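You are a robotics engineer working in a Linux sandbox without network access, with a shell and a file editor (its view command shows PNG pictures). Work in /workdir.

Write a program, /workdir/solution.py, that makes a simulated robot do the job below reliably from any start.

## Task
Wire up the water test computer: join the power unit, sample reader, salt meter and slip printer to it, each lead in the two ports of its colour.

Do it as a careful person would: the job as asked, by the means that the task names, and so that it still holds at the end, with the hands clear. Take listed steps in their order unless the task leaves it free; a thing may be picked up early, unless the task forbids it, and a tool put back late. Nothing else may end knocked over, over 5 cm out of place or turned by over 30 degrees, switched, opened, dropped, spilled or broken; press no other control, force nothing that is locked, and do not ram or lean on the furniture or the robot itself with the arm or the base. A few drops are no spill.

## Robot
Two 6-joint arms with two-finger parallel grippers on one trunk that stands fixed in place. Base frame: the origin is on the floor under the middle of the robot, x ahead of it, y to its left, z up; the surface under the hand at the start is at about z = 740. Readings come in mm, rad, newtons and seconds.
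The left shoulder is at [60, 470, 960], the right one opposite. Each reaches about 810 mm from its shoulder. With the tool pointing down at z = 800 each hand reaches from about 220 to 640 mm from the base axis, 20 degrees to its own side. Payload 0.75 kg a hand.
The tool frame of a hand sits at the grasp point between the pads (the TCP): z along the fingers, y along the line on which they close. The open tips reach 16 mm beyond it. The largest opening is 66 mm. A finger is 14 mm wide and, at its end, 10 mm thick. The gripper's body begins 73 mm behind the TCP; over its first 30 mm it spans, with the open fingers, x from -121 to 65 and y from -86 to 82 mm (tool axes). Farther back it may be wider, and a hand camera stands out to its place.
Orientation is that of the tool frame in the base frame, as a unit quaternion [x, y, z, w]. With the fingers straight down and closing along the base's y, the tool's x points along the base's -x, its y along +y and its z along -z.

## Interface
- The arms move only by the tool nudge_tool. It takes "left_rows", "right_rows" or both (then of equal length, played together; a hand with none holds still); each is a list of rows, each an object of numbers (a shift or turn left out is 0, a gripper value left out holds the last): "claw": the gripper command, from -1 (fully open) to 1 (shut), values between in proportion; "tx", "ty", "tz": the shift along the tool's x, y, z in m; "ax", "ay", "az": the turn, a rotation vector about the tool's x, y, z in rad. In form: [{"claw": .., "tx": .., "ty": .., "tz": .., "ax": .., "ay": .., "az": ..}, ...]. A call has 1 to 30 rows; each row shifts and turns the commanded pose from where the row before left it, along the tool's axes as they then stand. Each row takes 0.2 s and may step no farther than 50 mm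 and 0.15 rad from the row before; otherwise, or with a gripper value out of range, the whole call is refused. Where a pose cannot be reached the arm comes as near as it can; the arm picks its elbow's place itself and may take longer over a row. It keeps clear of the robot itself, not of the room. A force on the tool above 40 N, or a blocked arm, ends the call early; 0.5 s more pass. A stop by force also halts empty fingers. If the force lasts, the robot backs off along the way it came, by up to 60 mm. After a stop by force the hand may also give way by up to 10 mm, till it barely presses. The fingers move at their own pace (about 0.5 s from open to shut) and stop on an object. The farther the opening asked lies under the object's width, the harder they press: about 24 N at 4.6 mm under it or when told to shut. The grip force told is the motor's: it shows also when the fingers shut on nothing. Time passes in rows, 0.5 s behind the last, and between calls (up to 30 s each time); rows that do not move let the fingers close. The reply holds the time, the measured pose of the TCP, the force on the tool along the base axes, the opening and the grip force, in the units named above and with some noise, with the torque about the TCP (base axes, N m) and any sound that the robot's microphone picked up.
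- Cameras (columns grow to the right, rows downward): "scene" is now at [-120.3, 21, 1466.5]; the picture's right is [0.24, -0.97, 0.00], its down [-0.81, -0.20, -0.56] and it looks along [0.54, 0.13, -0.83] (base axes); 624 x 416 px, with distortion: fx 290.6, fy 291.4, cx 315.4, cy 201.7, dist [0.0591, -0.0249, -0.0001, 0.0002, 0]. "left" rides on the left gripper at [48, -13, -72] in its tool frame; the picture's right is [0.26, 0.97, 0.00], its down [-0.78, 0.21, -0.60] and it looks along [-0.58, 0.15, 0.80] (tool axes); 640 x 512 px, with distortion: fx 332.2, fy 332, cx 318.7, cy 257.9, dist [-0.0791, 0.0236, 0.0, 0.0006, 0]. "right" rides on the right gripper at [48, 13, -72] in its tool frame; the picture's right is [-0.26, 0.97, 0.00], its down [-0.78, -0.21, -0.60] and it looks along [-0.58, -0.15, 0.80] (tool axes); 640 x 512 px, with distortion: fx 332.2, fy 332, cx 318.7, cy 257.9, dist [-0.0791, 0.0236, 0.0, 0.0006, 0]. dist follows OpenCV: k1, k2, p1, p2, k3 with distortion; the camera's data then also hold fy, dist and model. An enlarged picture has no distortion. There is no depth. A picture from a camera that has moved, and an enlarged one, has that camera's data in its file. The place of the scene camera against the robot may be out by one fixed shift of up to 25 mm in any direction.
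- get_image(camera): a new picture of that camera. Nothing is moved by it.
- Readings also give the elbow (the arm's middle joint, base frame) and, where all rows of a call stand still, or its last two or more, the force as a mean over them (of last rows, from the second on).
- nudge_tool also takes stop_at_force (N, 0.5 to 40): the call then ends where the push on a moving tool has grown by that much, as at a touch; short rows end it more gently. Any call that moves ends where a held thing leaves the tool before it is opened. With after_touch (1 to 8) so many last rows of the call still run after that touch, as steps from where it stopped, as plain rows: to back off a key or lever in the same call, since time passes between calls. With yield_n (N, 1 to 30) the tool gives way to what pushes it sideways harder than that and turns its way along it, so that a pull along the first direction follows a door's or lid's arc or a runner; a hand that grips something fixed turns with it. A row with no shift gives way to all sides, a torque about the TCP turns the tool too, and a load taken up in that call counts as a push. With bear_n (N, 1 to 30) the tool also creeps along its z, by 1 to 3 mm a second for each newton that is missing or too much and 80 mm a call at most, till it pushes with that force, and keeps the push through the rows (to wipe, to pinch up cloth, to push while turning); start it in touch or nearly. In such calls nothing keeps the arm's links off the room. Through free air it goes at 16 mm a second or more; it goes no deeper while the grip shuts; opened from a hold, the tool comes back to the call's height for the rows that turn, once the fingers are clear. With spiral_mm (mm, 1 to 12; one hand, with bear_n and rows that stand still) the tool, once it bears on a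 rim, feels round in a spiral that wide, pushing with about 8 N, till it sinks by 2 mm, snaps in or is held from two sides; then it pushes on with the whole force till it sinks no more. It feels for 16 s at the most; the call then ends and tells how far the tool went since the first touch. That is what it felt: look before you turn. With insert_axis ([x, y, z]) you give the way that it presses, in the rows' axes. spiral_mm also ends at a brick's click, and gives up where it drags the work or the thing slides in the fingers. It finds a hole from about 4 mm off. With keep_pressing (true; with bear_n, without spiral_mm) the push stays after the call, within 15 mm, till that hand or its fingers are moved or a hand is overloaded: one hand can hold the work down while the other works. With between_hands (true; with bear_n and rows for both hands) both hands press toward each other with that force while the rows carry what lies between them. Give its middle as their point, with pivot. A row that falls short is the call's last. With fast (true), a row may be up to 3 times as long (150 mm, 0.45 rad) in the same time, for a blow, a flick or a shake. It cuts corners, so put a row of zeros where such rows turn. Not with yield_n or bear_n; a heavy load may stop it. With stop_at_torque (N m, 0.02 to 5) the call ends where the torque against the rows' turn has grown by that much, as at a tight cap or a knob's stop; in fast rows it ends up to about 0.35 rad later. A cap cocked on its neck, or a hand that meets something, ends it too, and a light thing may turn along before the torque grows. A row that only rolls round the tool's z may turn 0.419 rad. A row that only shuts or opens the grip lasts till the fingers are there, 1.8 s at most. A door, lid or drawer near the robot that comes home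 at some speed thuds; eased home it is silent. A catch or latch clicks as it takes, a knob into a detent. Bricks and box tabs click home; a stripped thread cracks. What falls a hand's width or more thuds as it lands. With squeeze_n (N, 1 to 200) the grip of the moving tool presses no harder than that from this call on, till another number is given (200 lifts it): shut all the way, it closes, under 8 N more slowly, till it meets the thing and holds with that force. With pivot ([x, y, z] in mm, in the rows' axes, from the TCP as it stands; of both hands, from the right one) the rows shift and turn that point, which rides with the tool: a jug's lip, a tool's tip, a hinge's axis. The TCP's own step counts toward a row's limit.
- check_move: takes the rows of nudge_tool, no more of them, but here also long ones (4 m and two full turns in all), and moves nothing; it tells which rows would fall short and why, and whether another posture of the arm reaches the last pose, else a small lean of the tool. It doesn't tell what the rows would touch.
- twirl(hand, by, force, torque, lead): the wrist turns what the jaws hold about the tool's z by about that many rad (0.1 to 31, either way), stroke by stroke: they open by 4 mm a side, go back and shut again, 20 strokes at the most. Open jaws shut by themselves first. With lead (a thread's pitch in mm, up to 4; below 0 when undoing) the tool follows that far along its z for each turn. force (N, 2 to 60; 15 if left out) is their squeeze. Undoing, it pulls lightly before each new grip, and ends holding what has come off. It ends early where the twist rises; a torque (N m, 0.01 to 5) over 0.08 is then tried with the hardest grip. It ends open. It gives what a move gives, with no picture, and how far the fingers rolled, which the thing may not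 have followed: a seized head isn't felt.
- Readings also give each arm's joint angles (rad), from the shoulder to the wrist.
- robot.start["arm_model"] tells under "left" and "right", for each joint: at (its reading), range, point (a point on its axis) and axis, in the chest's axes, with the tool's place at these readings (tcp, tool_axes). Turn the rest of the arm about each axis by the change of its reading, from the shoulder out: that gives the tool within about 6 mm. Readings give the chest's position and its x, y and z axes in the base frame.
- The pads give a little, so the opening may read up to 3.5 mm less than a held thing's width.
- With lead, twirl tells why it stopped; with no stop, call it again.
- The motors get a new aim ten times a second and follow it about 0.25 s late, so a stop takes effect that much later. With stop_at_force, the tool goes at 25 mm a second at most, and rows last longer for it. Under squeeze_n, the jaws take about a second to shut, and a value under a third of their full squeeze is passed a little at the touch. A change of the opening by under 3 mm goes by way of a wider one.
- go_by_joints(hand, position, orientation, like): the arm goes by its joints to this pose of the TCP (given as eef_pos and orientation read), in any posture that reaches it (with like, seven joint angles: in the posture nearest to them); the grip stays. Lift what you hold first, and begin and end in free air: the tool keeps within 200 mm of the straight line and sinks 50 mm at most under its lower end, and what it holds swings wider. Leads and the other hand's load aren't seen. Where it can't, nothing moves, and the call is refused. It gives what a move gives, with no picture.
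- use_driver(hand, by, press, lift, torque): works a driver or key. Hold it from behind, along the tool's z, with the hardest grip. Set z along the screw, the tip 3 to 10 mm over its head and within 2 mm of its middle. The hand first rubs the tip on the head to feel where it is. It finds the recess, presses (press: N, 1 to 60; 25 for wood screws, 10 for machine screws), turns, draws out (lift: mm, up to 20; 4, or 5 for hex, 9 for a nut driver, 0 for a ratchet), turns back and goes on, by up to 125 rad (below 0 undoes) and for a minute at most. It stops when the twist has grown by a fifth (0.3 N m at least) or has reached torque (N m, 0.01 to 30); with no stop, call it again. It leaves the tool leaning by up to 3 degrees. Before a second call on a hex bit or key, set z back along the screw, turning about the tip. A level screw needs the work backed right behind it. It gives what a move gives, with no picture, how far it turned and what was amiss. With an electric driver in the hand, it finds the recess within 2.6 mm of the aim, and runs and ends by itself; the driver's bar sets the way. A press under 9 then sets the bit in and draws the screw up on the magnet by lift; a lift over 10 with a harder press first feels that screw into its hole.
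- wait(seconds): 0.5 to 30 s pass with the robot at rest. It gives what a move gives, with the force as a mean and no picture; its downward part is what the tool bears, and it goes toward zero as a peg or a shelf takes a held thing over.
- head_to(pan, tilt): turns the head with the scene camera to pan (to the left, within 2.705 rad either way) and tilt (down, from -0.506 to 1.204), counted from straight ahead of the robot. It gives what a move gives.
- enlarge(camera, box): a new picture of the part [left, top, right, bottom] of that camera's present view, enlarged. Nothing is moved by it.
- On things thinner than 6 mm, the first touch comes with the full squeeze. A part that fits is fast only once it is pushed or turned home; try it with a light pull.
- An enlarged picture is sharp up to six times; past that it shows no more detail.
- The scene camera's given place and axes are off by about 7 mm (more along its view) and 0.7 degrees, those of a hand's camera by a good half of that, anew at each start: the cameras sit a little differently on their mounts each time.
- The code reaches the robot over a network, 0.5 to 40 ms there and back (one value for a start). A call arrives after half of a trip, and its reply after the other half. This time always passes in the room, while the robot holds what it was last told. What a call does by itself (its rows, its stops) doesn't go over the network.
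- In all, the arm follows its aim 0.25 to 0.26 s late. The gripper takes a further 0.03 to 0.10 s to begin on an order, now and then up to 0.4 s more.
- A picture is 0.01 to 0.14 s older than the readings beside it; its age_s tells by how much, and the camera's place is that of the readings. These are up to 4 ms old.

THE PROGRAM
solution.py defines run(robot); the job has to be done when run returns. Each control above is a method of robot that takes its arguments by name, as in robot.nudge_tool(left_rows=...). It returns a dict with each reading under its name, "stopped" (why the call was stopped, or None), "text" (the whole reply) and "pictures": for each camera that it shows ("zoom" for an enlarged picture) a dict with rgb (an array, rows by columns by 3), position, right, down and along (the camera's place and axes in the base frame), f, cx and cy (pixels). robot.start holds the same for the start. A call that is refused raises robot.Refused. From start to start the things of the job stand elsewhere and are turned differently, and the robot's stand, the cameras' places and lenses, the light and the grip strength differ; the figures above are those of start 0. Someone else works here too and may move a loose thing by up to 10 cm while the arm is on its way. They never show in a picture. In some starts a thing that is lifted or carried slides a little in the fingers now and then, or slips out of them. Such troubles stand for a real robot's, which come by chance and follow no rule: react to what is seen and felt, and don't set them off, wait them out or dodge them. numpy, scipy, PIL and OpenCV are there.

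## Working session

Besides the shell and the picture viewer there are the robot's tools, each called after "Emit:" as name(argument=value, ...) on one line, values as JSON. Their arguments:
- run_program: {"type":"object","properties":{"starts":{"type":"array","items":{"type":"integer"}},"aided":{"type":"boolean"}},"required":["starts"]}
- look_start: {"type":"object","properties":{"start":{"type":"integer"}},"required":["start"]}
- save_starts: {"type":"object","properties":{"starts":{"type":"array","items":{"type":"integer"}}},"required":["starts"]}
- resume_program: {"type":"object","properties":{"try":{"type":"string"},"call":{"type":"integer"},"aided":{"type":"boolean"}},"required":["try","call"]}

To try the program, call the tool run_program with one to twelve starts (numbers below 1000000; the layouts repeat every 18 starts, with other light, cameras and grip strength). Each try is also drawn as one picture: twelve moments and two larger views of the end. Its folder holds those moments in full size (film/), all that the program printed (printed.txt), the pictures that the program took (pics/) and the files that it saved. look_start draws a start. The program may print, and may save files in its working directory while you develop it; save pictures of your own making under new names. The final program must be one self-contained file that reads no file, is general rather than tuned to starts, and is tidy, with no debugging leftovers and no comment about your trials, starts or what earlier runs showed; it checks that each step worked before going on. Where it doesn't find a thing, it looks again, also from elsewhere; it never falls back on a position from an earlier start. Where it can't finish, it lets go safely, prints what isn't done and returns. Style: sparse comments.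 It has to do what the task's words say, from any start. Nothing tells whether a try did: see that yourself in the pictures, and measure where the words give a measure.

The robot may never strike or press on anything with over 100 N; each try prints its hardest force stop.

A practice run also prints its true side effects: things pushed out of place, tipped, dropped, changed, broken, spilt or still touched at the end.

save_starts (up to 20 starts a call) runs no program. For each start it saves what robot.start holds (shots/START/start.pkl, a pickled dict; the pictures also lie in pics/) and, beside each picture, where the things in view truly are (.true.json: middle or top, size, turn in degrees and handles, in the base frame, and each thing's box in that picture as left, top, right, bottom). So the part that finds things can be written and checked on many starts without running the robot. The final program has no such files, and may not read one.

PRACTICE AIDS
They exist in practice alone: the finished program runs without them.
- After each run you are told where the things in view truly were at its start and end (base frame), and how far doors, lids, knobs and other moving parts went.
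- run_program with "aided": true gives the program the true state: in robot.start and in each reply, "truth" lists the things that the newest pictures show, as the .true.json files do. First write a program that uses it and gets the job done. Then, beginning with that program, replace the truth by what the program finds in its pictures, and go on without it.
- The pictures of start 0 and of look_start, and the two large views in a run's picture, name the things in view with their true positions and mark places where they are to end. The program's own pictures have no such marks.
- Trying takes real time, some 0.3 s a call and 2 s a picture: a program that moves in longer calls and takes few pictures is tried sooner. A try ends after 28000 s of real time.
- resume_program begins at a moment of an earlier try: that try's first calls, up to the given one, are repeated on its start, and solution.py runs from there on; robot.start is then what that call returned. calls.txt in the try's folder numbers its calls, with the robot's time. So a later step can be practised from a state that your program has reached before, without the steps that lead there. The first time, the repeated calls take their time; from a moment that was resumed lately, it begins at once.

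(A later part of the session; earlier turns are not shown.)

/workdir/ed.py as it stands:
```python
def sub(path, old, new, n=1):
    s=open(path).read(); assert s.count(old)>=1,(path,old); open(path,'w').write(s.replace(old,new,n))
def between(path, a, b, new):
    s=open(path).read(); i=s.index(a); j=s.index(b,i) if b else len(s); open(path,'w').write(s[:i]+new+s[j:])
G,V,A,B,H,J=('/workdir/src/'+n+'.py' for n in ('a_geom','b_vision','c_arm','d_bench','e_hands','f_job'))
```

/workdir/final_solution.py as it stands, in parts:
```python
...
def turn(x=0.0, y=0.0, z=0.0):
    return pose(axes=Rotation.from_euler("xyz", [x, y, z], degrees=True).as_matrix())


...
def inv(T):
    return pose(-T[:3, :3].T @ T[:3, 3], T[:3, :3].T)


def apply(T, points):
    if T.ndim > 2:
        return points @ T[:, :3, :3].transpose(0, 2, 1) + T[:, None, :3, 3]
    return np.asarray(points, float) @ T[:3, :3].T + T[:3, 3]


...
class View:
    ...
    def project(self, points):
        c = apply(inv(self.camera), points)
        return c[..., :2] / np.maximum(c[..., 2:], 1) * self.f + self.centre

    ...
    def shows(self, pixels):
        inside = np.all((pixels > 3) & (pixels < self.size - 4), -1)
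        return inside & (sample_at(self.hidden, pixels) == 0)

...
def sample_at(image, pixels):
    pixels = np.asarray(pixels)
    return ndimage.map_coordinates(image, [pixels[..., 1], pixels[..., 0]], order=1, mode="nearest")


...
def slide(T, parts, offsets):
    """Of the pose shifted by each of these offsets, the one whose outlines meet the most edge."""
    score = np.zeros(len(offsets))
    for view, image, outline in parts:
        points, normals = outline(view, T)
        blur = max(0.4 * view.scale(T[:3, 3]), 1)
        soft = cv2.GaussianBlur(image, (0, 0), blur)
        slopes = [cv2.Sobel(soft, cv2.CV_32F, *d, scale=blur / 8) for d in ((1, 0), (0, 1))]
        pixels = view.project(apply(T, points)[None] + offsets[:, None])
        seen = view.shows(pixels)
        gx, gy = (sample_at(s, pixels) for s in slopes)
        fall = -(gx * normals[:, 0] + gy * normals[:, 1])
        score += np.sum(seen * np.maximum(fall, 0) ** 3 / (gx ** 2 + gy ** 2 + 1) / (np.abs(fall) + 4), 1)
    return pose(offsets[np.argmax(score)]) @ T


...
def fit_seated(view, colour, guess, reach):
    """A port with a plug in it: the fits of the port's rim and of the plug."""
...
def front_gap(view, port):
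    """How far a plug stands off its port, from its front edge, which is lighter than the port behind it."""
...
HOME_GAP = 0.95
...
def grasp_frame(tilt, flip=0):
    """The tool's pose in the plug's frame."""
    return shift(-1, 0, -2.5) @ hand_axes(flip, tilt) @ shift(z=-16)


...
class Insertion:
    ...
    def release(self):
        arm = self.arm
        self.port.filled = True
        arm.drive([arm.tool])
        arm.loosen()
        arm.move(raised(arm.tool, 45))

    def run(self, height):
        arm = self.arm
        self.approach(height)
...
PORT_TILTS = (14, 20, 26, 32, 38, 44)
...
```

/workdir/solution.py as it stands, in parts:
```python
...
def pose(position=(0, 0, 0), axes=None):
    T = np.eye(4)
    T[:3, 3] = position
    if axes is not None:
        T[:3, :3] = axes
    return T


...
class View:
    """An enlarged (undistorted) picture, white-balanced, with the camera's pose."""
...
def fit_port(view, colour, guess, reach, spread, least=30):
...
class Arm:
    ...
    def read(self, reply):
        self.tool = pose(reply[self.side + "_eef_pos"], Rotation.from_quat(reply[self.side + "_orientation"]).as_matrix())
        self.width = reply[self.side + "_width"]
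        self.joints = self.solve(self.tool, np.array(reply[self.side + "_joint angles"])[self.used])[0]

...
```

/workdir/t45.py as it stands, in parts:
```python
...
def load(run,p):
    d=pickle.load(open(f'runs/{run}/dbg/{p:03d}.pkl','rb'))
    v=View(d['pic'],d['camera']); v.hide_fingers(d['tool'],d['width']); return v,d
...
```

Emit:
run_program(starts=[306,307,308,309,310,311,312,313,314,315,316,317])

```text
start 306: the program ran to its end; ended at 1020 s after 443 calls; force stops 0; side effects: none; picture: runs/051_start306/film.png
truly, at the start (base frame, mm): blue lead middle [258.0, 400.0, 743.0]; blue plug middle [399.0, 420.0, 747.0], turned -115.0 degrees; blue plug middle [335.0, 280.0, 747.0], turned -115.0 degrees; black lead middle [325.0, 88.0, 743.0]; black plug middle [395.0, 211.0, 747.0], turned -60.0 degrees; black plug middle [469.0, 77.0, 747.0], turned -66.0 degrees; yellow lead middle [286.0, 43.0, 744.0]; yellow plug middle [386.0, 149.0, 747.0], turned -75.0 degrees; yellow plug middle [424.0, -1.0, 747.0], turned -76.0 degrees; red lead middle [306.0, -227.0, 743.0]; red plug middle [431.0, -154.0, 747.0], turned -92.0 degrees; red plug middle [426.0, -308.0, 747.0], turned -92.0 degrees; sample reader middle [578.0, 295.0, 791.0], turned -90.0 degrees; salt meter middle [605.0, -172.0, 780.0], turned -90.0 degrees; test computer middle [605.0, 50.0, 877.0], turned -90.0 degrees; slip printer middle [601.0, -317.0, 805.0], turned -87.0 degrees
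truly, at the end (base frame, mm): blue lead middle [400.0, 155.0, 757.0]; blue plug middle [487.0, 295.0, 780.0], turned -90.0 degrees; blue plug middle [515.0, 19.0, 780.0], turned -90.0 degrees; black lead middle [403.0, 284.0, 761.0]; black plug middle [486.0, 443.0, 781.0], turned -83.0 degrees; black plug middle [515.0, 143.0, 780.0], turned -91.0 degrees; yellow lead middle [411.0, -183.0, 758.0]; yellow plug middle [516.0, -44.0, 780.0], turned -88.0 degrees; yellow plug middle [512.0, -321.0, 780.0], turned -87.0 degrees; red lead middle [408.0, -49.0, 758.0]; red plug middle [517.0, 81.0, 780.0], turned -89.0 degrees; red plug middle [518.0, -173.0, 780.0], turned -90.0 degrees; power unit middle [576.0, 454.0, 783.0], turned -83.0 degrees; reagent tablet box middle [350.0, 740.0, 748.0], turned 7.0 degrees; sample reader middle [578.0, 295.0, 791.0], turned -90.0 degrees; slip printer middle [601.0, -317.0, 805.0], turned -87.0 degrees
truly, parts that move: white mailer right inner wall turns from 90 (shut) to 0 (open) degrees: 0 at the start, 0 to 0 on the way, 0 at the end
All four leads are plugged in.

start 307: the program ran to its end; ended at 1099 s after 496 calls; force stops 0; side effects: none; picture: runs/051_start307/film.png
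truly, at the start (base frame, mm): blue lead middle [264.0, 435.0, 743.0]; blue plug middle [396.0, 491.0, 747.0], turned -100.0 degrees; blue plug middle [370.0, 339.0, 747.0], turned -100.0 degrees; black lead middle [285.0, 62.0, 744.0]; black plug middle [391.0, 155.0, 747.0], turned -82.0 degrees; black plug middle [418.0, 4.0, 747.0], turned -82.0 degrees; yellow lead middle [256.0, 14.0, 743.0]; yellow plug middle [397.0, 51.0, 747.0], turned -107.0 degrees; yellow plug middle [349.0, -96.0, 747.0], turned -108.0 degrees; red lead middle [287.0, -207.0, 743.0]; red plug middle [415.0, -139.0, 747.0], turned -94.0 degrees; red plug middle [403.0, -293.0, 747.0], turned -94.0 degrees; sample reader middle [549.0, 330.0, 791.0], turned -91.0 degrees; power unit middle [536.0, 469.0, 783.0], turned -93.0 degrees; test computer middle [546.0, 98.0, 877.0], turned -92.0 degrees; salt meter middle [550.0, -128.0, 780.0], turned -94.0 degrees
truly, at the end (base frame, mm): blue lead middle [352.0, 204.0, 757.0]; blue plug middle [459.0, 331.0, 780.0], turned -91.0 degrees; blue plug middle [455.0, 70.0, 780.0], turned -93.0 degrees; black lead middle [351.0, 333.0, 758.0]; black plug middle [446.0, 473.0, 781.0], turned -92.0 degrees; black plug middle [459.0, 193.0, 780.0], turned -92.0 degrees; yellow lead middle [346.0, -126.0, 758.0]; yellow plug middle [455.0, 6.0, 780.0], turned -90.0 degrees; yellow plug middle [445.0, -271.0, 780.0], turned -96.0 degrees; red lead middle [352.0, 5.0, 758.0]; red plug middle [459.0, 131.0, 780.0], turned -92.0 degrees; red plug middle [464.0, -123.0, 780.0], turned -94.0 degrees; power unit middle [537.0, 469.0, 783.0], turned -92.0 degrees; sample reader middle [549.0, 330.0, 791.0], turned -91.0 degrees; slip printer middle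 [533.0, -280.0, 805.0], turned -96.0 degrees; reagent tablet box middle [300.0, 790.0, 748.0], turned 7.0 degrees
All four leads are plugged in.

start 308: the program ran to its end; ended at 579 s after 443 calls; force stops 0; side effects: none; picture: runs/051_start308/film.png
truly, at the start (base frame, mm): blue lead middle [210.0, 312.0, 743.0]; blue plug middle [324.0, 399.0, 747.0], turned -85.0 degrees; blue plug middle [336.0, 246.0, 747.0], turned -85.0 degrees; black lead middle [239.0, 22.0, 744.0]; black plug middle [367.0, 87.0, 747.0], turned -96.0 degrees; black plug middle [351.0, -66.0, 747.0], turned -95.0 degrees; yellow lead middle [255.0, -72.0, 743.0]; yellow plug middle [388.0, -16.0, 747.0], turned -99.0 degrees; yellow plug middle [363.0, -168.0, 747.0], turned -99.0 degrees; red lead middle [249.0, -307.0, 743.0]; red plug middle [370.0, -227.0, 747.0], turned -89.0 degrees; red plug middle [373.0, -381.0, 747.0], turned -89.0 degrees; salt meter middle [528.0, -221.0, 780.0], turned -93.0 degrees; slip printer middle [536.0, -376.0, 805.0], turned -95.0 degrees; test computer middle [552.0, 9.0, 877.0], turned -90.0 degrees; sample reader middle [543.0, 245.0, 791.0], turned -87.0 degrees
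truly, at the end (base frame, mm): blue lead middle [352.0, 108.0, 756.0]; blue plug middle [453.0, 240.0, 779.0], turned -87.0 degrees; blue plug middle [461.0, -22.0, 780.0], turned -91.0 degrees; black lead middle [355.0, 244.0, 758.0]; black plug middle [445.0, 402.0, 780.0], turned -81.0 degrees; black plug middle [461.0, 102.0, 780.0], turned -91.0 degrees; yellow lead middle [352.0, -220.0, 759.0]; yellow plug middle [463.0, -85.0, 780.0], turned -89.0 degrees; yellow plug middle [448.0, -367.0, 780.0], turned -96.0 degrees; red lead middle [343.0, -85.0, 758.0]; red plug middle [464.0, 39.0, 780.0], turned -89.0 degrees; red plug middle [440.0, -216.0, 780.0], turned -93.0 degrees; reagent tablet box middle [300.0, 690.0, 748.0], turned 7.0 degrees; power unit middle [534.0, 417.0, 783.0], turned -81.0 degrees; slip printer middle [536.0, -376.0, 805.0], turned -95.0 degrees; sample reader middle [543.0, 245.0, 791.0], turned -87.0 degrees
truly, parts that move: white mailer right inner wall turns from 90 (shut) to 0 (open) degrees: 0 at the start, 0 to 0 on the way, 0 at the end
All four leads are plugged in.

start 309: the program ran to its end; ended at 588 s after 449 calls; force stops 0; side effects: none; picture: runs/051_start309/film.png
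truly, at the start (base frame, mm): blue lead middle [266.0, 227.0, 743.0]; blue plug middle [381.0, 331.0, 747.0], turned -68.0 degrees; blue plug middle [385.0, 180.0, 747.0], turned -74.0 degrees; black lead middle [346.0, 78.0, 743.0]; black plug middle [473.0, 142.0, 747.0], turned -95.0 degrees; black plug middle [457.0, -11.0, 747.0], turned -96.0 degrees; yellow lead middle [287.0, -94.0, 743.0]; yellow plug middle [378.0, 18.0, 748.0], turned -71.0 degrees; yellow plug middle [427.0, -128.0, 747.0], turned -71.0 degrees; red lead middle [316.0, -420.0, 743.0]; red plug middle [398.0, -300.0, 747.0], turned -67.0 degrees; red plug middle [459.0, -442.0, 747.0], turned -67.0 degrees; test computer middle [581.0, -49.0, 877.0], turned -92.0 degrees; sample reader middle [592.0, 191.0, 791.0], turned -90.0 degrees; power unit middle [604.0, 331.0, 783.0], turned -87.0 degrees
truly, at the end (base frame, mm): blue lead middle [392.0, 62.0, 757.0]; blue plug middle [501.0, 192.0, 780.0], turned -90.0 degrees; blue plug middle [490.0, -77.0, 780.0], turned -92.0 degrees; black lead middle [402.0, 189.0, 759.0]; black plug middle [514.0, 327.0, 780.0], turned -87.0 degrees; black plug middle [494.0, 47.0, 780.0], turned -92.0 degrees; yellow lead middle [397.0, -280.0, 758.0]; yellow plug middle [489.0, -140.0, 780.0], turned -90.0 degrees; yellow plug middle [512.0, -419.0, 780.0], turned -93.0 degrees; red lead middle [398.0, -147.0, 758.0]; red plug middle [494.0, -15.0, 780.0], turned -92.0 degrees; red plug middle [518.0, -271.0, 780.0], turned -90.0 degrees; reagent tablet box middle [350.0, 640.0, 748.0], turned 7.0 degrees; slip printer middle [600.0, -424.0, 805.0], turned -94.0 degrees; white mailer right inner wall middle [369.0, 757.0, 741.0], turned to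 0.0 degrees (shut 90.0, open 0.0); white mailer right wall top middle [369.0, 789.0, 741.0], turned to 0.0 degrees (shut 90.0, open 0.0)
truly, parts that move: white mailer right inner wall turns from 90 (shut) to 0 (open) degrees: 0 at the start, 0 to 0 on the way, 0 at the end; white mailer right wall top turns from 90 (shut) to 0 (open) degrees: 0 at the start, 0 to 0 on the way, 0 at the end
All four leads are plugged in.

start 310: the program ran to its end; ended at 684 s after 538 calls; force stops 2, the hardest at 40 N; side effects: none; picture: runs/051_start310/film.png
truly, at the start (base frame, mm): blue lead middle [358.0, 438.0, 743.0]; blue plug middle [489.0, 494.0, 747.0], turned -100.0 degrees; blue plug middle [463.0, 342.0, 747.0], turned -100.0 degrees; black lead middle [314.0, 170.0, 743.0]; black plug middle [450.0, 213.0, 747.0], turned -105.0 degrees; black plug middle [410.0, 64.0, 747.0], turned -105.0 degrees; yellow lead middle [319.0, -53.0, 743.0]; yellow plug middle [454.0, -4.0, 747.0], turned -102.0 degrees; yellow plug middle [422.0, -154.0, 747.0], turned -102.0 degrees; red lead middle [321.0, -313.0, 743.0]; red plug middle [444.0, -237.0, 747.0], turned -90.0 degrees; red plug middle [444.0, -391.0, 747.0], turned -90.0 degrees; test computer middle [589.0, 51.0, 877.0], turned -86.0 degrees; salt meter middle [590.0, -178.0, 780.0], turned -85.0 degrees
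truly, at the end (base frame, mm): blue lead middle [406.0, 152.0, 757.0]; blue plug middle [515.0, 288.0, 780.0], turned -90.0 degrees; blue plug middle [501.0, 15.0, 780.0], turned -87.0 degrees; black lead middle [409.0, 288.0, 758.0]; black plug middle [515.0, 438.0, 780.0], turned -89.0 degrees; black plug middle [493.0, 138.0, 780.0], turned -86.0 degrees; yellow lead middle [400.0, -186.0, 759.0]; yellow plug middle [507.0, -48.0, 780.0], turned -84.0 degrees; yellow plug middle [502.0, -334.0, 780.0], turned -100.0 degrees; red lead middle [394.0, -63.0, 758.0]; red plug middle [499.0, 76.0, 780.0], turned -86.0 degrees; red plug middle [503.0, -186.0, 780.0], turned -85.0 degrees; reagent tablet box middle [350.0, 740.0, 748.0], turned 7.0 degrees; power unit middle [606.0, 439.0, 783.0], turned -89.0 degrees; slip printer middle [589.0, -349.0, 805.0], turned -100.0 degrees; sample reader middle [605.0, 288.0, 791.0], turned -90.0 degrees
Trouble: the yellow plug sits badly in the fingers.
All four leads are plugged in.

start 311: the program ran to its end; ended at 1019 s after 433 calls; force stops 0; side effects: none; picture: runs/051_start311/film.png
truly, at the start (base frame, mm): blue lead middle [267.0, 357.0, 743.0]; blue plug middle [382.0, 443.0, 747.0], turned -86.0 degrees; blue plug middle [392.0, 289.0, 747.0], turned -86.0 degrees; black lead middle [336.0, 257.0, 743.0]; black plug middle [479.0, 265.0, 747.0], turned -120.0 degrees; black plug middle [403.0, 131.0, 747.0], turned -120.0 degrees; yellow lead middle [298.0, -73.0, 743.0]; yellow plug middle [404.0, 25.0, 747.0], turned -80.0 degrees; yellow plug middle [432.0, -127.0, 747.0], turned -80.0 degrees; red lead middle [306.0, -280.0, 743.0]; red plug middle [414.0, -183.0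, 747.0], turned -80.0 degrees; red plug middle [440.0, -335.0, 747.0], turned -80.0 degrees; salt meter middle [595.0, -179.0, 780.0], turned -91.0 degrees; test computer middle [598.0, 47.0, 877.0], turned -88.0 degrees; slip printer middle [581.0, -333.0, 805.0], turned -91.0 degrees
truly, at the end (base frame, mm): blue lead middle [409.0, 151.0, 758.0]; blue plug middle [514.0, 287.0, 780.0], turned -89.0 degrees; blue plug middle [508.0, 13.0, 780.0], turned -88.0 degrees; black lead middle [396.0, 273.0, 756.0]; black plug middle [488.0, 423.0, 781.0], turned -82.0 degrees; black plug middle [504.0, 137.0, 780.0], turned -88.0 degrees; yellow lead middle [399.0, -186.0, 758.0]; yellow plug middle [512.0, -49.0, 780.0], turned -87.0 degrees; yellow plug middle [492.0, -330.0, 780.0], turned -91.0 degrees; red lead middle [399.0, -53.0, 757.0]; red plug middle [509.0, 75.0, 780.0], turned -89.0 degrees; red plug middle [508.0, -176.0, 780.0], turned -91.0 degrees; reagent tablet box middle [350.0, 740.0, 748.0], turned 7.0 degrees; power unit middle [578.0, 435.0, 783.0], turned -82.0 degrees; slip printer middle [581.0, -333.0, 805.0], turned -91.0 degrees; sample reader middle [605.0, 288.0, 791.0], turned -90.0 degrees
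Trouble: the left arm was stopped: stopped in row 3 (left hand): the held thing left the tool; the commanded pose is now the measured one.
All four leads are plugged in.

start 312: the program ran to its end; ended at 719 s after 557 calls; force stops 0; side effects: none; picture: runs/051_start312/film.png
truly, at the start (base frame, mm): blue lead middle [269.0, 285.0, 744.0]; blue plug middle [389.0, 363.0, 747.0], turned -90.0 degrees; blue plug middle [389.0, 209.0, 747.0], turned -89.0 degrees; black lead middle [326.0, 200.0, 743.0]; black plug middle [464.0, 237.0, 747.0], turned -108.0 degrees; black plug middle [417.0, 90.0, 747.0], turned -108.0 degrees; yellow lead middle [332.0, -40.0, 743.0]; yellow plug middle [452.0, 41.0, 747.0], turned -88.0 degrees; yellow plug middle [457.0, -113.0, 747.0], turned -88.0 degrees; red lead middle [276.0, -259.0, 743.0]; red plug middle [396.0, -178.0, 747.0], turned -88.0 degrees; red plug middle [401.0, -332.0, 747.0], turned -88.0 degrees; salt meter middle [582.0, -177.0, 780.0], turned -91.0 degrees; test computer middle [590.0, 48.0, 877.0], turned -85.0 degrees; sample reader middle [598.0, 288.0, 791.0], turned -86.0 degrees
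truly, at the end (base frame, mm): blue lead middle [401.0, 142.0, 757.0]; blue plug middle [507.0, 281.0, 780.0], turned -85.0 degrees; blue plug middle [502.0, 10.0, 780.0], turned -86.0 degrees; black lead middle [394.0, 263.0, 757.0]; black plug middle [499.0, 419.0, 781.0], turned -68.0 degrees; black plug middle [492.0, 134.0, 780.0], turned -86.0 degrees; yellow lead middle [395.0, -185.0, 758.0]; yellow plug middle [510.0, -52.0, 780.0], turned -84.0 degrees; yellow plug middle [493.0, -321.0, 780.0], turned -91.0 degrees; red lead middle [399.0, -61.0, 758.0]; red plug middle [500.0, 72.0, 780.0], turned -85.0 degrees; red plug middle [518.0, -177.0, 780.0], turned -90.0 degrees; power unit middle [582.0, 454.0, 783.0], turned -67.0 degrees; reagent tablet box middle [350.0, 740.0, 748.0], turned 7.0 degrees; slip printer middle [581.0, -323.0, 805.0], turned -91.0 degrees; sample reader middle [598.0, 288.0, 791.0], turned -86.0 degrees
Trouble: the plug did not snap into the red port of the salt meter.
All four leads are plugged in.

start 313: the program did not end by itself; ended at 32 s after 21 calls; force stops 0; side effects: none; picture: runs/051_start313/film.png
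truly, at the start (base frame, mm): blue lead middle [254.0, 195.0, 743.0]; blue plug middle [367.0, 282.0, 747.0], turned -85.0 degrees; blue plug middle [380.0, 129.0, 747.0], turned -85.0 degrees; black lead middle [173.0, 86.0, 744.0]; black plug middle [294.0, 154.0, 748.0], turned -96.0 degrees; black plug middle [291.0, -2.0, 747.0], turned -97.0 degrees; yellow lead middle [220.0, 39.0, 743.0]; yellow plug middle [364.0, 28.0, 747.0], turned -126.0 degrees; yellow plug middle [272.0, -95.0, 747.0], turned -127.0 degrees; red lead middle [118.0, -272.0, 739.0]; red plug middle [249.0, -212.0, 747.0], turned -97.0 degrees; red plug middle [230.0, -364.0, 747.0], turned -97.0 degrees; salt meter middle [490.0, -231.0, 780.0], turned -95.0 degrees; test computer middle [505.0, 0.0, 877.0], turned -90.0 degrees; sample reader middle [492.0, 248.0, 791.0], turned -87.0 degrees; slip printer middle [496.0, -382.0, 805.0], turned -93.0 degrees
truly, at the end (base frame, mm): blue lead middle [254.0, 195.0, 743.0]; blue plug middle [367.0, 282.0, 747.0], turned -85.0 degrees; blue plug middle [380.0, 129.0, 747.0], turned -85.0 degrees; black lead middle [173.0, 86.0, 744.0]; black plug middle [294.0, 154.0, 748.0], turned -96.0 degrees; black plug middle [291.0, -2.0, 747.0], turned -97.0 degrees; yellow lead middle [220.0, 39.0, 743.0]; yellow plug middle [364.0, 28.0, 747.0], turned -126.0 degrees; yellow plug middle [272.0, -95.0, 747.0], turned -127.0 degrees; red plug middle [249.0, -212.0, 747.0], turned -97.0 degrees; red plug middle [230.0, -364.0, 747.0], turned -97.0 degrees; sample reader middle [492.0, 248.0, 791.0], turned -87.0 degrees; power unit middle [493.0, 399.0, 783.0], turned -91.0 degrees; slip printer middle [496.0, -382.0, 805.0], turned -93.0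 degrees; test computer middle [505.0, 0.0, 877.0], turned -90.0 degrees; salt meter middle [490.0, -231.0, 780.0], turned -95.0 degrees

start 314: the program ran to its end; ended at 696 s after 517 calls; force stops 0; side effects: none; picture: runs/051_start314/film.png
truly, at the start (base frame, mm): blue lead middle [206.0, 247.0, 743.0]; blue plug middle [334.0, 309.0, 747.0], turned -97.0 degrees; blue plug middle [316.0, 156.0, 747.0], turned -97.0 degrees; black lead middle [285.0, 191.0, 743.0]; black plug middle [428.0, 194.0, 747.0], turned -121.0 degrees; black plug middle [348.0, 62.0, 747.0], turned -121.0 degrees; yellow lead middle [244.0, -139.0, 743.0]; yellow plug middle [341.0, -31.0, 747.0], turned -74.0 degrees; yellow plug middle [382.0, -180.0, 747.0], turned -74.0 degrees; red lead middle [171.0, -227.0, 741.0]; red plug middle [289.0, -142.0, 748.0], turned -87.0 degrees; red plug middle [297.0, -296.0, 747.0], turned -87.0 degrees; salt meter middle [529.0, -227.0, 780.0], turned -88.0 degrees; test computer middle [548.0, -1.0, 877.0], turned -88.0 degrees; sample reader middle [555.0, 238.0, 791.0], turned -90.0 degrees; slip printer middle [549.0, -381.0, 805.0], turned -84.0 degrees
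truly, at the end (base frame, mm): blue lead middle [359.0, 101.0, 756.0]; blue plug middle [465.0, 237.0, 779.0], turned -89.0 degrees; blue plug middle [459.0, -35.0, 780.0], turned -89.0 degrees; black lead middle [356.0, 222.0, 757.0]; black plug middle [458.0, 380.0, 780.0], turned -68.0 degrees; black plug middle [454.0, 89.0, 780.0], turned -88.0 degrees; yellow lead middle [362.0, -246.0, 761.0]; yellow plug middle [464.0, -98.0, 780.0], turned -87.0 degrees; yellow plug middle [460.0, -390.0, 780.0], turned -84.0 degrees; red lead middle [343.0, -103.0, 757.0]; red plug middle [459.0, 26.0, 780.0], turned -87.0 degrees; red plug middle [443.0, -227.0, 780.0], turned -89.0 degrees; reagent tablet box middle [300.0, 690.0, 748.0], turned 7.0 degrees; power unit middle [542.0, 414.0, 783.0], turned -68.0 degrees; slip printer middle [549.0, -381.0, 805.0], turned -84.0 degrees; salt meter middle [531.0, -226.0, 780.0], turned -89.0 degrees
truly, parts that move: white mailer right inner wall turns from 90 (shut) to 0 (open) degrees: 0 at the start, 0 to 0 on the way, 0 at the end
Trouble: the black plug lies otherwise than it seemed.
All four leads are plugged in.

start 315: the program ran to its end; ended at 1344 s after 600 calls; force stops 2, the hardest at 40 N; side effects: none; picture: runs/051_start315/film.png
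truly, at the start (base frame, mm): blue lead middle [328.0, 405.0, 743.0]; blue plug middle [430.0, 505.0, 747.0], turned -78.0 degrees; blue plug middle [461.0, 354.0, 747.0], turned -78.0 degrees; black lead middle [356.0, 122.0, 744.0]; black plug middle [422.0, 249.0, 747.0], turned -60.0 degrees; black plug middle [498.0, 116.0, 747.0], turned -61.0 degrees; yellow lead middle [373.0, 4.0, 744.0]; yellow plug middle [502.0, 67.0, 748.0], turned -97.0 degrees; yellow plug middle [486.0, -86.0, 747.0], turned -96.0 degrees; red lead middle [334.0, -246.0, 743.0]; red plug middle [444.0, -152.0, 747.0], turned -82.0 degrees; red plug middle [466.0, -304.0, 747.0], turned -82.0 degrees; salt meter middle [626.0, -123.0, 780.0], turned -89.0 degrees
truly, at the end (base frame, mm): blue lead middle [445.0, 196.0, 757.0]; blue plug middle [544.0, 337.0, 780.0], turned -86.0 degrees; blue plug middle [550.0, 63.0, 780.0], turned -86.0 degrees; black lead middle [457.0, 339.0, 759.0]; black plug middle [565.0, 490.0, 780.0], turned -89.0 degrees; black plug middle [538.0, 186.0, 780.0], turned -86.0 degrees; yellow lead middle [447.0, -140.0, 759.0]; yellow plug middle [558.0, 0.0, 780.0], turned -83.0 degrees; yellow plug middle [545.0, -278.0, 780.0], turned -88.0 degrees; red lead middle [433.0, -7.0, 757.0]; red plug middle [547.0, 124.0, 780.0], turned -84.0 degrees; red plug middle [538.0, -125.0, 780.0], turned -88.0 degrees; reagent tablet box middle [400.0, 790.0, 748.0], turned 7.0 degrees; power unit middle [656.0, 491.0, 783.0], turned -90.0 degrees; sample reader middle [635.0, 342.0, 791.0], turned -87.0 degrees; slip printer middle [634.0, -275.0, 805.0], turned -88.0 degrees
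truly, parts that move: white mailer right inner wall turns from 90 (shut) to 0 (open) degrees: 0 at the start, 0 to 0 on the way, 0 at the end
Trouble: the plug did not snap into the blue port of the computer.
Trouble: the left arm fell short.
Trouble: the left arm fell short.
Trouble: the left arm fell short.
Not done: no plug is surely home in the yellow port of the computer.

start 316: the program ran to its end; ended at 678 s after 529 calls; force stops 0; side effects: none; picture: runs/051_start316/film.png
truly, at the start (base frame, mm): blue lead middle [341.0, 361.0, 743.0]; blue plug middle [461.0, 439.0, 747.0], turned -90.0 degrees; blue plug middle [461.0, 285.0, 747.0], turned -90.0 degrees; black lead middle [325.0, 154.0, 743.0]; black plug middle [463.0, 191.0, 747.0], turned -108.0 degrees; black plug middle [417.0, 44.0, 747.0], turned -108.0 degrees; yellow lead middle [319.0, -125.0, 743.0]; yellow plug middle [427.0, -29.0, 747.0], turned -81.0 degrees; yellow plug middle [452.0, -181.0, 747.0], turned -81.0 degrees; red lead middle [269.0, -349.0, 743.0]; red plug middle [367.0, -242.0, 747.0], turned -75.0 degrees; red plug middle [407.0, -391.0, 747.0], turned -75.0 degrees; test computer middle [605.0, 0.0, 877.0], turned -90.0 degrees; salt meter middle [590.0, -226.0, 780.0], turned -88.0 degrees; sample reader middle [598.0, 235.0, 791.0], turned -87.0 degrees; slip printer middle [590.0, -374.0, 805.0], turned -95.0 degrees
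truly, at the end (base frame, mm): blue lead middle [406.0, 100.0, 756.0]; blue plug middle [507.0, 231.0, 780.0], turned -87.0 degrees; blue plug middle [514.0, -31.0, 780.0], turned -91.0 degrees; black lead middle [407.0, 237.0, 758.0]; black plug middle [495.0, 390.0, 780.0], turned -89.0 degrees; black plug middle [514.0, 93.0, 780.0], turned -90.0 degrees; yellow lead middle [403.0, -224.0, 758.0]; yellow plug middle [517.0, -94.0, 780.0], turned -89.0 degrees; yellow plug middle [502.0, -365.0, 780.0], turned -95.0 degrees; red lead middle [409.0, -100.0, 758.0]; red plug middle [517.0, 31.0, 780.0], turned -89.0 degrees; red plug middle [518.0, -224.0, 780.0], turned -90.0 degrees; reagent tablet box middle [350.0, 690.0, 748.0], turned 7.0 degrees; power unit middle [585.0, 392.0, 783.0], turned -89.0 degrees; slip printer middle [590.0, -374.0, 805.0], turned -95.0 degrees; white mailer right inner wall middle [369.0, 807.0, 741.0], turned to 0.0 degrees (shut 90.0, open 0.0)
truly, parts that move: white mailer right inner wall turns from 90 (shut) to 0 (open) degrees: 0 at the start, 0 to 0 on the way, 0 at the end
All four leads are plugged in.

start 317: the program did not end by itself; ended at 30 s after 21 calls; force stops 0; side effects: none; picture: runs/051_start317/film.png
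truly, at the start (base frame, mm): blue lead middle [246.0, 404.0, 742.0]; blue plug middle [388.0, 411.0, 747.0], turned -120.0 degrees; blue plug middle [311.0, 277.0, 747.0], turned -120.0 degrees; black lead middle [280.0, 181.0, 743.0]; black plug middle [412.0, 237.0, 747.0], turned -99.0 degrees; black plug middle [386.0, 85.0, 747.0], turned -99.0 degrees; yellow lead middle [317.0, -36.0, 743.0]; yellow plug middle [454.0, 8.0, 747.0], turned -104.0 degrees; yellow plug middle [416.0, -141.0, 747.0], turned -104.0 degrees; red lead middle [325.0, -314.0, 743.0]; red plug middle [439.0, -224.0, 747.0], turned -84.0 degrees; red plug middle [455.0, -378.0, 747.0], turned -84.0 degrees; test computer middle [584.0, 52.0, 877.0], turned -91.0 degrees; sample reader middle [593.0, 289.0, 791.0], turned -81.0 degrees
truly, at the end (base frame, mm): blue lead middle [246.0, 404.0, 742.0]; blue plug middle [388.0, 411.0, 747.0], turned -120.0 degrees; blue plug middle [311.0, 277.0, 747.0], turned -120.0 degrees; black lead middle [280.0, 181.0, 743.0]; black plug middle [412.0, 237.0, 747.0], turned -99.0 degrees; black plug middle [386.0, 85.0, 747.0], turned -99.0 degrees; yellow lead middle [317.0, -36.0, 743.0]; yellow plug middle [454.0, 8.0, 747.0], turned -104.0 degrees; yellow plug middle [416.0, -141.0, 747.0], turned -104.0 degrees; red lead middle [325.0, -314.0, 743.0]; red plug middle [439.0, -224.0, 747.0], turned -84.0 degrees; red plug middle [455.0, -378.0, 747.0], turned -84.0 degrees; sample reader middle [593.0, 289.0, 791.0], turned -81.0 degrees; test computer middle [584.0, 52.0, 877.0], turned -91.0 degrees; power unit middle [605.0, 440.0, 783.0], turned -90.0 degrees; salt meter middle [605.0, -172.0, 780.0], turned -90.0 degrees
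```

```bash
cd /workdir; for s in 313 317; do ls -la runs/051_start$s runs/051_start$s/pics | head -40; cat runs/051_start$s/printed.txt; tail -6 runs/051_start$s/calls.txt | cut -c1-200; done; dmesg 2>/dev/null | tail -20 | cut -c1-220; free -m; sed -n 18,26p runs/051_start316/calls.txt | cut -c1-160
```

```text
runs/051_start313:
total 1096
drwxr-xr-x   4 agent agent    4096 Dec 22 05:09 .
drwxr-xr-x 189 agent agent    4096 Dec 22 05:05 ..
-rw-r--r--   1 agent agent     397 Jan  1  1970 calls.txt
drwxr-xr-x   2 agent agent    4096 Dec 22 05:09 film
-rw-r--r--   1 agent agent 1002561 Jan  1  1970 film.png
drwxr-xr-x   2 agent agent    4096 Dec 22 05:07 pics
-rw-r--r--   1 agent agent       0 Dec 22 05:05 printed.txt
-rw-r--r--   1 agent agent   96767 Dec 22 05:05 solution.py

runs/051_start313/pics:
total 4144
drwxr-xr-x 2 agent agent   4096 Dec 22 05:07 .
drwxr-xr-x 4 agent agent   4096 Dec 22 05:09 ..
-rw-r--r-- 1 agent agent    270 Jan  1  1970 000_left.json
-rw-r--r-- 1 agent agent 383976 Jan  1  1970 000_left.png
-rw-r--r-- 1 agent agent    273 Jan  1  1970 000_right.json
-rw-r--r-- 1 agent agent 373272 Jan  1  1970 000_right.png
-rw-r--r-- 1 agent agent    275 Jan  1  1970 000_scene.json
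-rw-r--r-- 1 agent agent 321589 Jan  1  1970 000_scene.png
-rw-r--r-- 1 agent agent    194 Jan  1  1970 006_zoom.json
-rw-r--r-- 1 agent agent 359573 Jan  1  1970 006_zoom.png
-rw-r--r-- 1 agent agent    194 Jan  1  1970 008_zoom.json
-rw-r--r-- 1 agent agent 368086 Jan  1  1970 008_zoom.png
-rw-r--r-- 1 agent agent    196 Jan  1  1970 013_zoom.json
-rw-r--r-- 1 agent agent 353081 Jan  1  1970 013_zoom.png
-rw-r--r-- 1 agent agent    198 Jan  1  1970 015_zoom.json
-rw-r--r-- 1 agent agent 359459 Jan  1  1970 015_zoom.png
-rw-r--r-- 1 agent agent    273 Jan  1  1970 019_scene.json
-rw-r--r-- 1 agent agent 312701 Jan  1  1970 019_scene.png
-rw-r--r-- 1 agent agent    195 Jan  1  1970 020_zoom.json
-rw-r--r-- 1 agent agent 312565 Jan  1  1970 020_zoom.png
-rw-r--r-- 1 agent agent    194 Jan  1  1970 021_zoom.json
-rw-r--r-- 1 agent agent 328027 Jan  1  1970 021_zoom.png
-rw-r--r-- 1 agent agent    194 Jan  1  1970 022_zoom.json
-rw-r--r-- 1 agent agent 320140 Jan  1  1970 022_zoom.png
-rw-r--r-- 1 agent agent    194 Jan  1  1970 025_zoom.json
-rw-r--r-- 1 agent agent 367928 Jan  1  1970 025_zoom.png
16 23.2 s get_image
17 23.3 s enlarge
18 23.5 s enlarge
19 23.6 s enlarge
20 32.3 s nudge_tool
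21 32.4 s enlarge
runs/051_start317:
total 1100
drwxr-xr-x   4 agent agent    4096 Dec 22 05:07 .
drwxr-xr-x 189 agent agent    4096 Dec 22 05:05 ..
-rw-r--r--   1 agent agent     399 Jan  1  1970 calls.txt
drwxr-xr-x   2 agent agent    4096 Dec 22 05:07 film
-rw-r--r--   1 agent agent 1005464 Jan  1  1970 film.png
drwxr-xr-x   2 agent agent    4096 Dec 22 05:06 pics
-rw-r--r--   1 agent agent       0 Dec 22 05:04 printed.txt
-rw-r--r--   1 agent agent   96767 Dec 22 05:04 solution.py

runs/051_start317/pics:
total 4176
drwxr-xr-x 2 agent agent   4096 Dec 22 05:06 .
drwxr-xr-x 4 agent agent   4096 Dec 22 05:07 ..
-rw-r--r-- 1 agent agent    269 Jan  1  1970 000_left.json
-rw-r--r-- 1 agent agent 393736 Jan  1  1970 000_left.png
-rw-r--r-- 1 agent agent    272 Jan  1  1970 000_right.json
-rw-r--r-- 1 agent agent 382993 Jan  1  1970 000_right.png
-rw-r--r-- 1 agent agent    275 Jan  1  1970 000_scene.json
-rw-r--r-- 1 agent agent 316288 Jan  1  1970 000_scene.png
-rw-r--r-- 1 agent agent    195 Jan  1  1970 006_zoom.json
-rw-r--r-- 1 agent agent 371672 Jan  1  1970 006_zoom.png
-rw-r--r-- 1 agent agent    193 Jan  1  1970 008_zoom.json
-rw-r--r-- 1 agent agent 366447 Jan  1  1970 008_zoom.png
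-rw-r--r-- 1 agent agent    195 Jan  1  1970 013_zoom.json
-rw-r--r-- 1 agent agent 355994 Jan  1  1970 013_zoom.png
-rw-r--r-- 1 agent agent    198 Jan  1  1970 015_zoom.json
-rw-r--r-- 1 agent agent 353540 Jan  1  1970 015_zoom.png
-rw-r--r-- 1 agent agent    273 Jan  1  1970 019_scene.json
-rw-r--r-- 1 agent agent 309123 Jan  1  1970 019_scene.png
-rw-r--r-- 1 agent agent    193 Jan  1  1970 020_zoom.json
-rw-r--r-- 1 agent agent 320181 Jan  1  1970 020_zoom.png
-rw-r--r-- 1 agent agent    193 Jan  1  1970 021_zoom.json
-rw-r--r-- 1 agent agent 332321 Jan  1  1970 021_zoom.png
-rw-r--r-- 1 agent agent    193 Jan  1  1970 022_zoom.json
-rw-r--r-- 1 agent agent 319577 Jan  1  1970 022_zoom.png
-rw-r--r-- 1 agent agent    194 Jan  1  1970 025_zoom.json
-rw-r--r-- 1 agent agent 366815 Jan  1  1970 025_zoom.png
16 24.6 s get_image
17 24.8 s enlarge
18 24.9 s enlarge
19 25.0 s enlarge
20 30.4 s nudge_tool
21 30.4 s enlarge
               total        used        free      shared  buff/cache   available
Mem:            3987         425        2708          13        1128        3561
Swap:              0           0           0
18 25.2 s enlarge
19 30.7 s nudge_tool
20 31.4 s nudge_tool
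21 31.4 s enlarge
22 32.5 s nudge_tool
23 32.5 s enlarge
24 37.0 s nudge_tool
25 38.1 s head_to
26 38.1 s get_image
```

```bash
cd /workdir; cat > t50.py <<'E'
import json,resource,time,sys
from PIL import Image
exec(open(sys.argv[1]).read())
p=json.load(open('runs/051_start313/pics/025_zoom.json')); p['rgb']=np.array(Image.open('runs/051_start313/pics/025_zoom.png').convert('RGB'))
for k in ('position','right','down','along'): p[k]=np.array(p[k])
v=View(p); m0=resource.getrusage(0).ru_maxrss; t=time.time()
f=fit_port(v,'blue',pose((418,243,780)),40,(30,30,30,5,5,10))
print('MB before',m0//1024,'peak',resource.getrusage(0).ru_maxrss//1024,'s',round(time.time()-t,1),f.pose[:3,3].round(3),f.support)
E
python3 t50.py solution.py; tail -75 runs/051_start315/calls.txt | awk '{printf "%s:%s:%s  ",$1,$2,substr($4,1,5)}'; echo; ls runs/051_start315/pics | tail -8; ls shots | head -30 | tr '\n' ' '; grep -n "fell short" -B6 runs/050_start271/log.txt | cut -c1-250
```

```text
MB before 110 peak 713 s 5.0 [421.444 235.954 780.787] 0.9122160415574881
526:1185.4:nudge  527:1186.2:enlar  528:1188.1:nudge  529:1189.9:nudge  530:1190.7:enlar  531:1192.9:nudge  532:1194.8:nudge  533:1197.1:nudge  534:1199.1:nudge  535:1200.7:nudge  536:1205.5:nudge  537:1210.0:nudge  538:1210.7:enlar  539:1213.7:nudge  540:1214.4:enlar  541:1217.4:nudge  542:1218.2:enlar  543:1221.8:nudge  544:1222.5:enlar  545:1226.3:nudge  546:1227.1:enlar  547:1229.3:nudge  548:1232.4:nudge  549:1236.7:nudge  550:1237.4:enlar  551:1241.1:nudge  552:1241.8:enlar  553:1244.1:nudge  554:1247.6:nudge  555:1248.4:enlar  556:1249.5:enlar  557:1250.6:enlar  558:1257.7:nudge  559:1258.4:enlar  560:1260.7:nudge  561:1262.5:nudge  562:1263.3:enlar  563:1265.8:nudge  564:1267.7:nudge  565:1270.1:nudge  566:1272.0:nudge  567:1274.1:nudge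  568:1275.8:nudge  569:1277.4:nudge  570:1279.5:nudge  571:1281.1:nudge  572:1282.8:nudge  573:1283.6:enlar  574:1285.6:nudge  575:1287.4:nudge  576:1288.1:enlar  577:1290.4:nudge  578:1292.4:nudge  579:1294.1:nudge  580:1299.0:nudge  581:1303.5:nudge  582:1304.2:enlar  583:1307.5:nudge  584:1308.2:enlar  585:1311.3:nudge  586:1312.0:enlar  587:1315.6:nudge  588:1316.3:enlar  589:1320.1:nudge  590:1320.9:enlar  591:1323.4:nudge  592:1326.5:nudge  593:1330.8:nudge  594:1331.5:enlar  595:1335.2:nudge  596:1335.8:enlar  597:1338.0:nudge  598:1341.5:nudge  599:1342.9:nudge  600:1344.3:nudge  
639_zoom.json
639_zoom.png
641_zoom.json
641_zoom.png
645_zoom.json
645_zoom.png
647_zoom.json
647_zoom.png
0 1 10 11 12 13 14 15 16 17 2 3 4 5 6 7 8 9 12-#39 p2 plan the red port of the computer <409 -131 747 y-6> right tilt 26.00 [0.0 1.0 0.0] cost 28.97 spot <268 -114 747 y0> wish
13-#41 p3 plug red 0.96 0.93 [2.5 -10.9 2.3 -2.6 -2.0 6.6]
14-#43 p4 plug2 [0.0 0.0 0.0 -1.1 -0.3 -0.0] 0.93 cover 0 0 clutter (0, 0, 0, 0, 0, 0, 0, 0, 0, 36, 137, 235, 322, 335)
15-#45 p4 miss [0.7 1.5 1.5]
16-#47 p4 grip -3.00 0 16.80
17-#47 p4 DRAW BACK
18:Trouble: the right arm fell short.
```

View /workdir/runs/051_start315/film.png

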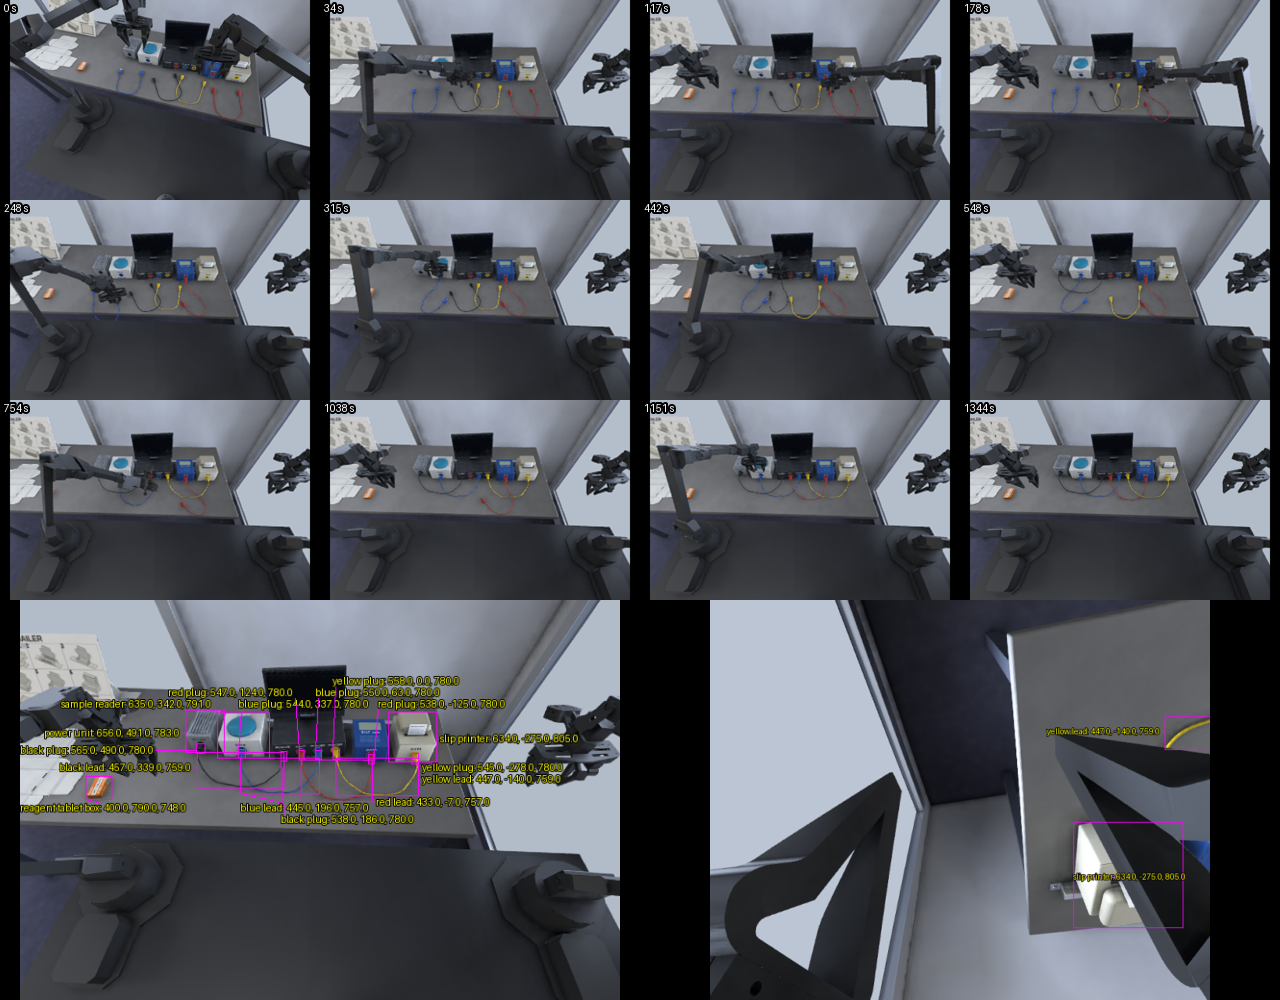

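```bash
cd /workdir; cat > p1.py <<'E'
from ed import *
sub(V,'''        pixels = view.project(apply(T, points)[None] + offsets[:, None])
        seen = view.shows(pixels)
        gx, gy = (sample_at(s, pixels) for s in slopes)
        fall = -(gx * normals[:, 0] + gy * normals[:, 1])
        score += np.sum(seen * np.maximum(fall, 0) ** 3 / (gx ** 2 + gy ** 2 + 1) / (np.abs(fall) + 4), 1)
''','''        for batch in (slice(first, first + 2000) for first in range(0, len(offsets), 2000)):
            pixels = view.project(apply(T, points)[None] + offsets[batch, None])
            gx, gy = (sample_at(s, pixels) for s in slopes)
            fall = -(gx * normals[:, 0] + gy * normals[:, 1])
            edge = np.maximum(fall, 0) ** 3 / (gx ** 2 + gy ** 2 + 1) / (np.abs(fall) + 4)
            score[batch] += np.sum(view.shows(pixels) * edge, 1)
''')
E
python3 p1.py; python3 final.py; python3 t50.py final_solution.py
cat > t51.py <<'E'
import json,glob,sys
from PIL import Image
exec(open('final_solution.py').read())
ims=[]
for f in sorted(glob.glob('runs/051_start315/pics/*_zoom.json')):
    p=json.load(open(f)); n=int(f.split('/')[-1][:3])
    if n>540 and p['position'][2]<1200 and -60<p['position'][1]<25:
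        p['rgb']=np.array(Image.open(f[:-4]+'png').convert('RGB'))
        v=View(p); rim,fit=max((fit_seated(v,'yellow',pose((573,1,780))@turn(z=y),r) for y in (5,) for r in (10,25)),key=lambda x:x[0].support)
        print(n,np.round(p['position']),np.round(p['along'],2),round(rim.support,2),round(fit.support,2),'gap',round(front_gap(v,rim.pose),2),round(-(inv(rim.pose)@fit.pose)[0,3]-15,2))
        c=v.project(apply(rim.pose,[-8,0,0])).astype(int); a=np.pad(p['rgb'][...,::-1],((160,160),(160,160),(0,0)))[c[1]:c[1]+320,c[0]:c[0]+320]
        if a.shape[:2]==(320,320): ims.append(a)
cv2.imwrite('v/m.png',np.hstack(ims[-4:]))
E
python3 t51.py
```

```text
once: ['__str__']
consts: []
attrs: set()
1909 lines; longest 131
MB before 109 peak 128 s 3.1 [421.444 235.954 780.787] 0.9122160415574881
543 [460. -17. 854.] [ 0.96  0.19 -0.18] 0.98 0.79 gap 1.2 0.92
546 [447. -23. 828.] [ 0.96  0.24 -0.17] 0.97 0.71 gap 1.7 1.4
576 [463. -22. 854.] [ 0.95  0.25 -0.18] 0.95 0.73 gap 1.2 0.82
579 [447. -25. 830.] [ 0.95  0.25 -0.17] 0.99 0.69 gap 1.6 1.3
609 [463. -22. 855.] [ 0.95  0.25 -0.18] 0.96 0.72 gap 1.2 0.87
612 [448. -26. 833.] [ 0.95  0.25 -0.17] 0.98 0.73 gap 1.6 1.34
624 [463. -26. 871.] [ 0.96  0.25 -0.16] 0.96 0.79 gap 1.2 0.82
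627 [447. -23. 829.] [ 0.95  0.25 -0.17] 0.99 0.71 gap 1.7 1.3
```

View /workdir/v/m.png

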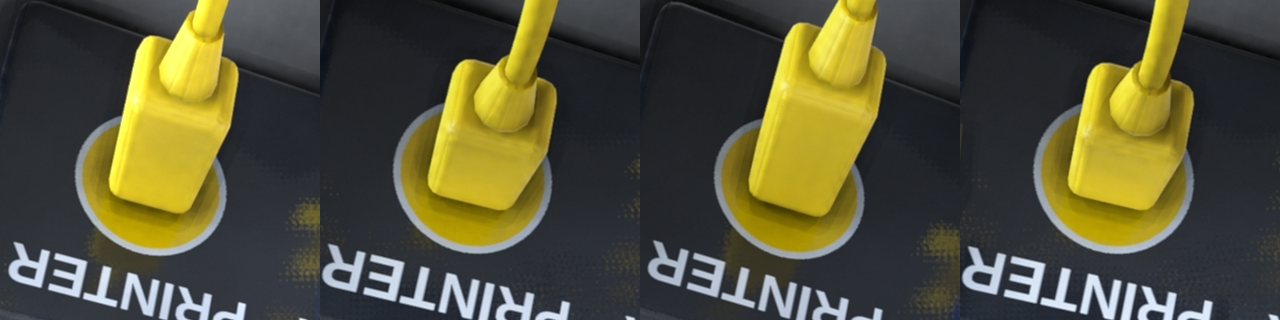

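```bash
cd /workdir; cat > p1.py <<'E'
from ed import *
sub(H,'''        arm = self.arm
        for attempt in range(3):
            gap, support = self.gap()
            if gap < HOME_GAP + 0.25 * attempt or attempt == 2:
                return gap < HOME_GAP + 0.5
''','''        arm = self.arm
        # A hand that leans far sees the gap at a flat angle, and less exactly.
        home = HOME_GAP + 1.4 * max(self.grasp[0, 2] - 0.45, 0)
        for attempt in range(3):
            gap, support = self.gap()
            if gap < home + 0.25 * attempt or attempt == 2:
                return gap < home + 0.5
''')
E
python3 p1.py; python3 final.py; cp final_solution.py solution.py; cp solution.py old/final_v17.py; cp -r src old/src_v17; python3 -c "
exec(open('solution.py').read())
print([round(HOME_GAP+1.4*max(grasp_frame(t)[0,2]-0.45,0),2) for t in PORT_TILTS])"; diff old/final_v16.py solution.py
```

```text
once: ['__str__']
consts: []
attrs: set()
1911 lines; longest 131
[0.95, 0.95, 0.95, np.float64(1.06), np.float64(1.18), np.float64(1.29)]
408,412c408,413
<         pixels = view.project(apply(T, points)[None] + offsets[:, None])
<         seen = view.shows(pixels)
<         gx, gy = (sample_at(s, pixels) for s in slopes)
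<         fall = -(gx * normals[:, 0] + gy * normals[:, 1])
<         score += np.sum(seen * np.maximum(fall, 0) ** 3 / (gx ** 2 + gy ** 2 + 1) / (np.abs(fall) + 4), 1)
---
>         for batch in (slice(first, first + 2000) for first in range(0, len(offsets), 2000)):
>             pixels = view.project(apply(T, points)[None] + offsets[batch, None])
>             gx, gy = (sample_at(s, pixels) for s in slopes)
>             fall = -(gx * normals[:, 0] + gy * normals[:, 1])
>             edge = np.maximum(fall, 0) ** 3 / (gx ** 2 + gy ** 2 + 1) / (np.abs(fall) + 4)
>             score[batch] += np.sum(view.shows(pixels) * edge, 1)
1559a1561,1562
>         # A hand that leans far sees the gap at a flat angle, and less exactly.
>         home = HOME_GAP + 1.4 * max(self.grasp[0, 2] - 0.45, 0)
1562,1563c1565,1566
<             if gap < HOME_GAP + 0.25 * attempt or attempt == 2:
<                 return gap < HOME_GAP + 0.5
---
>             if gap < home + 0.25 * attempt or attempt == 2:
>                 return gap < home + 0.5
```

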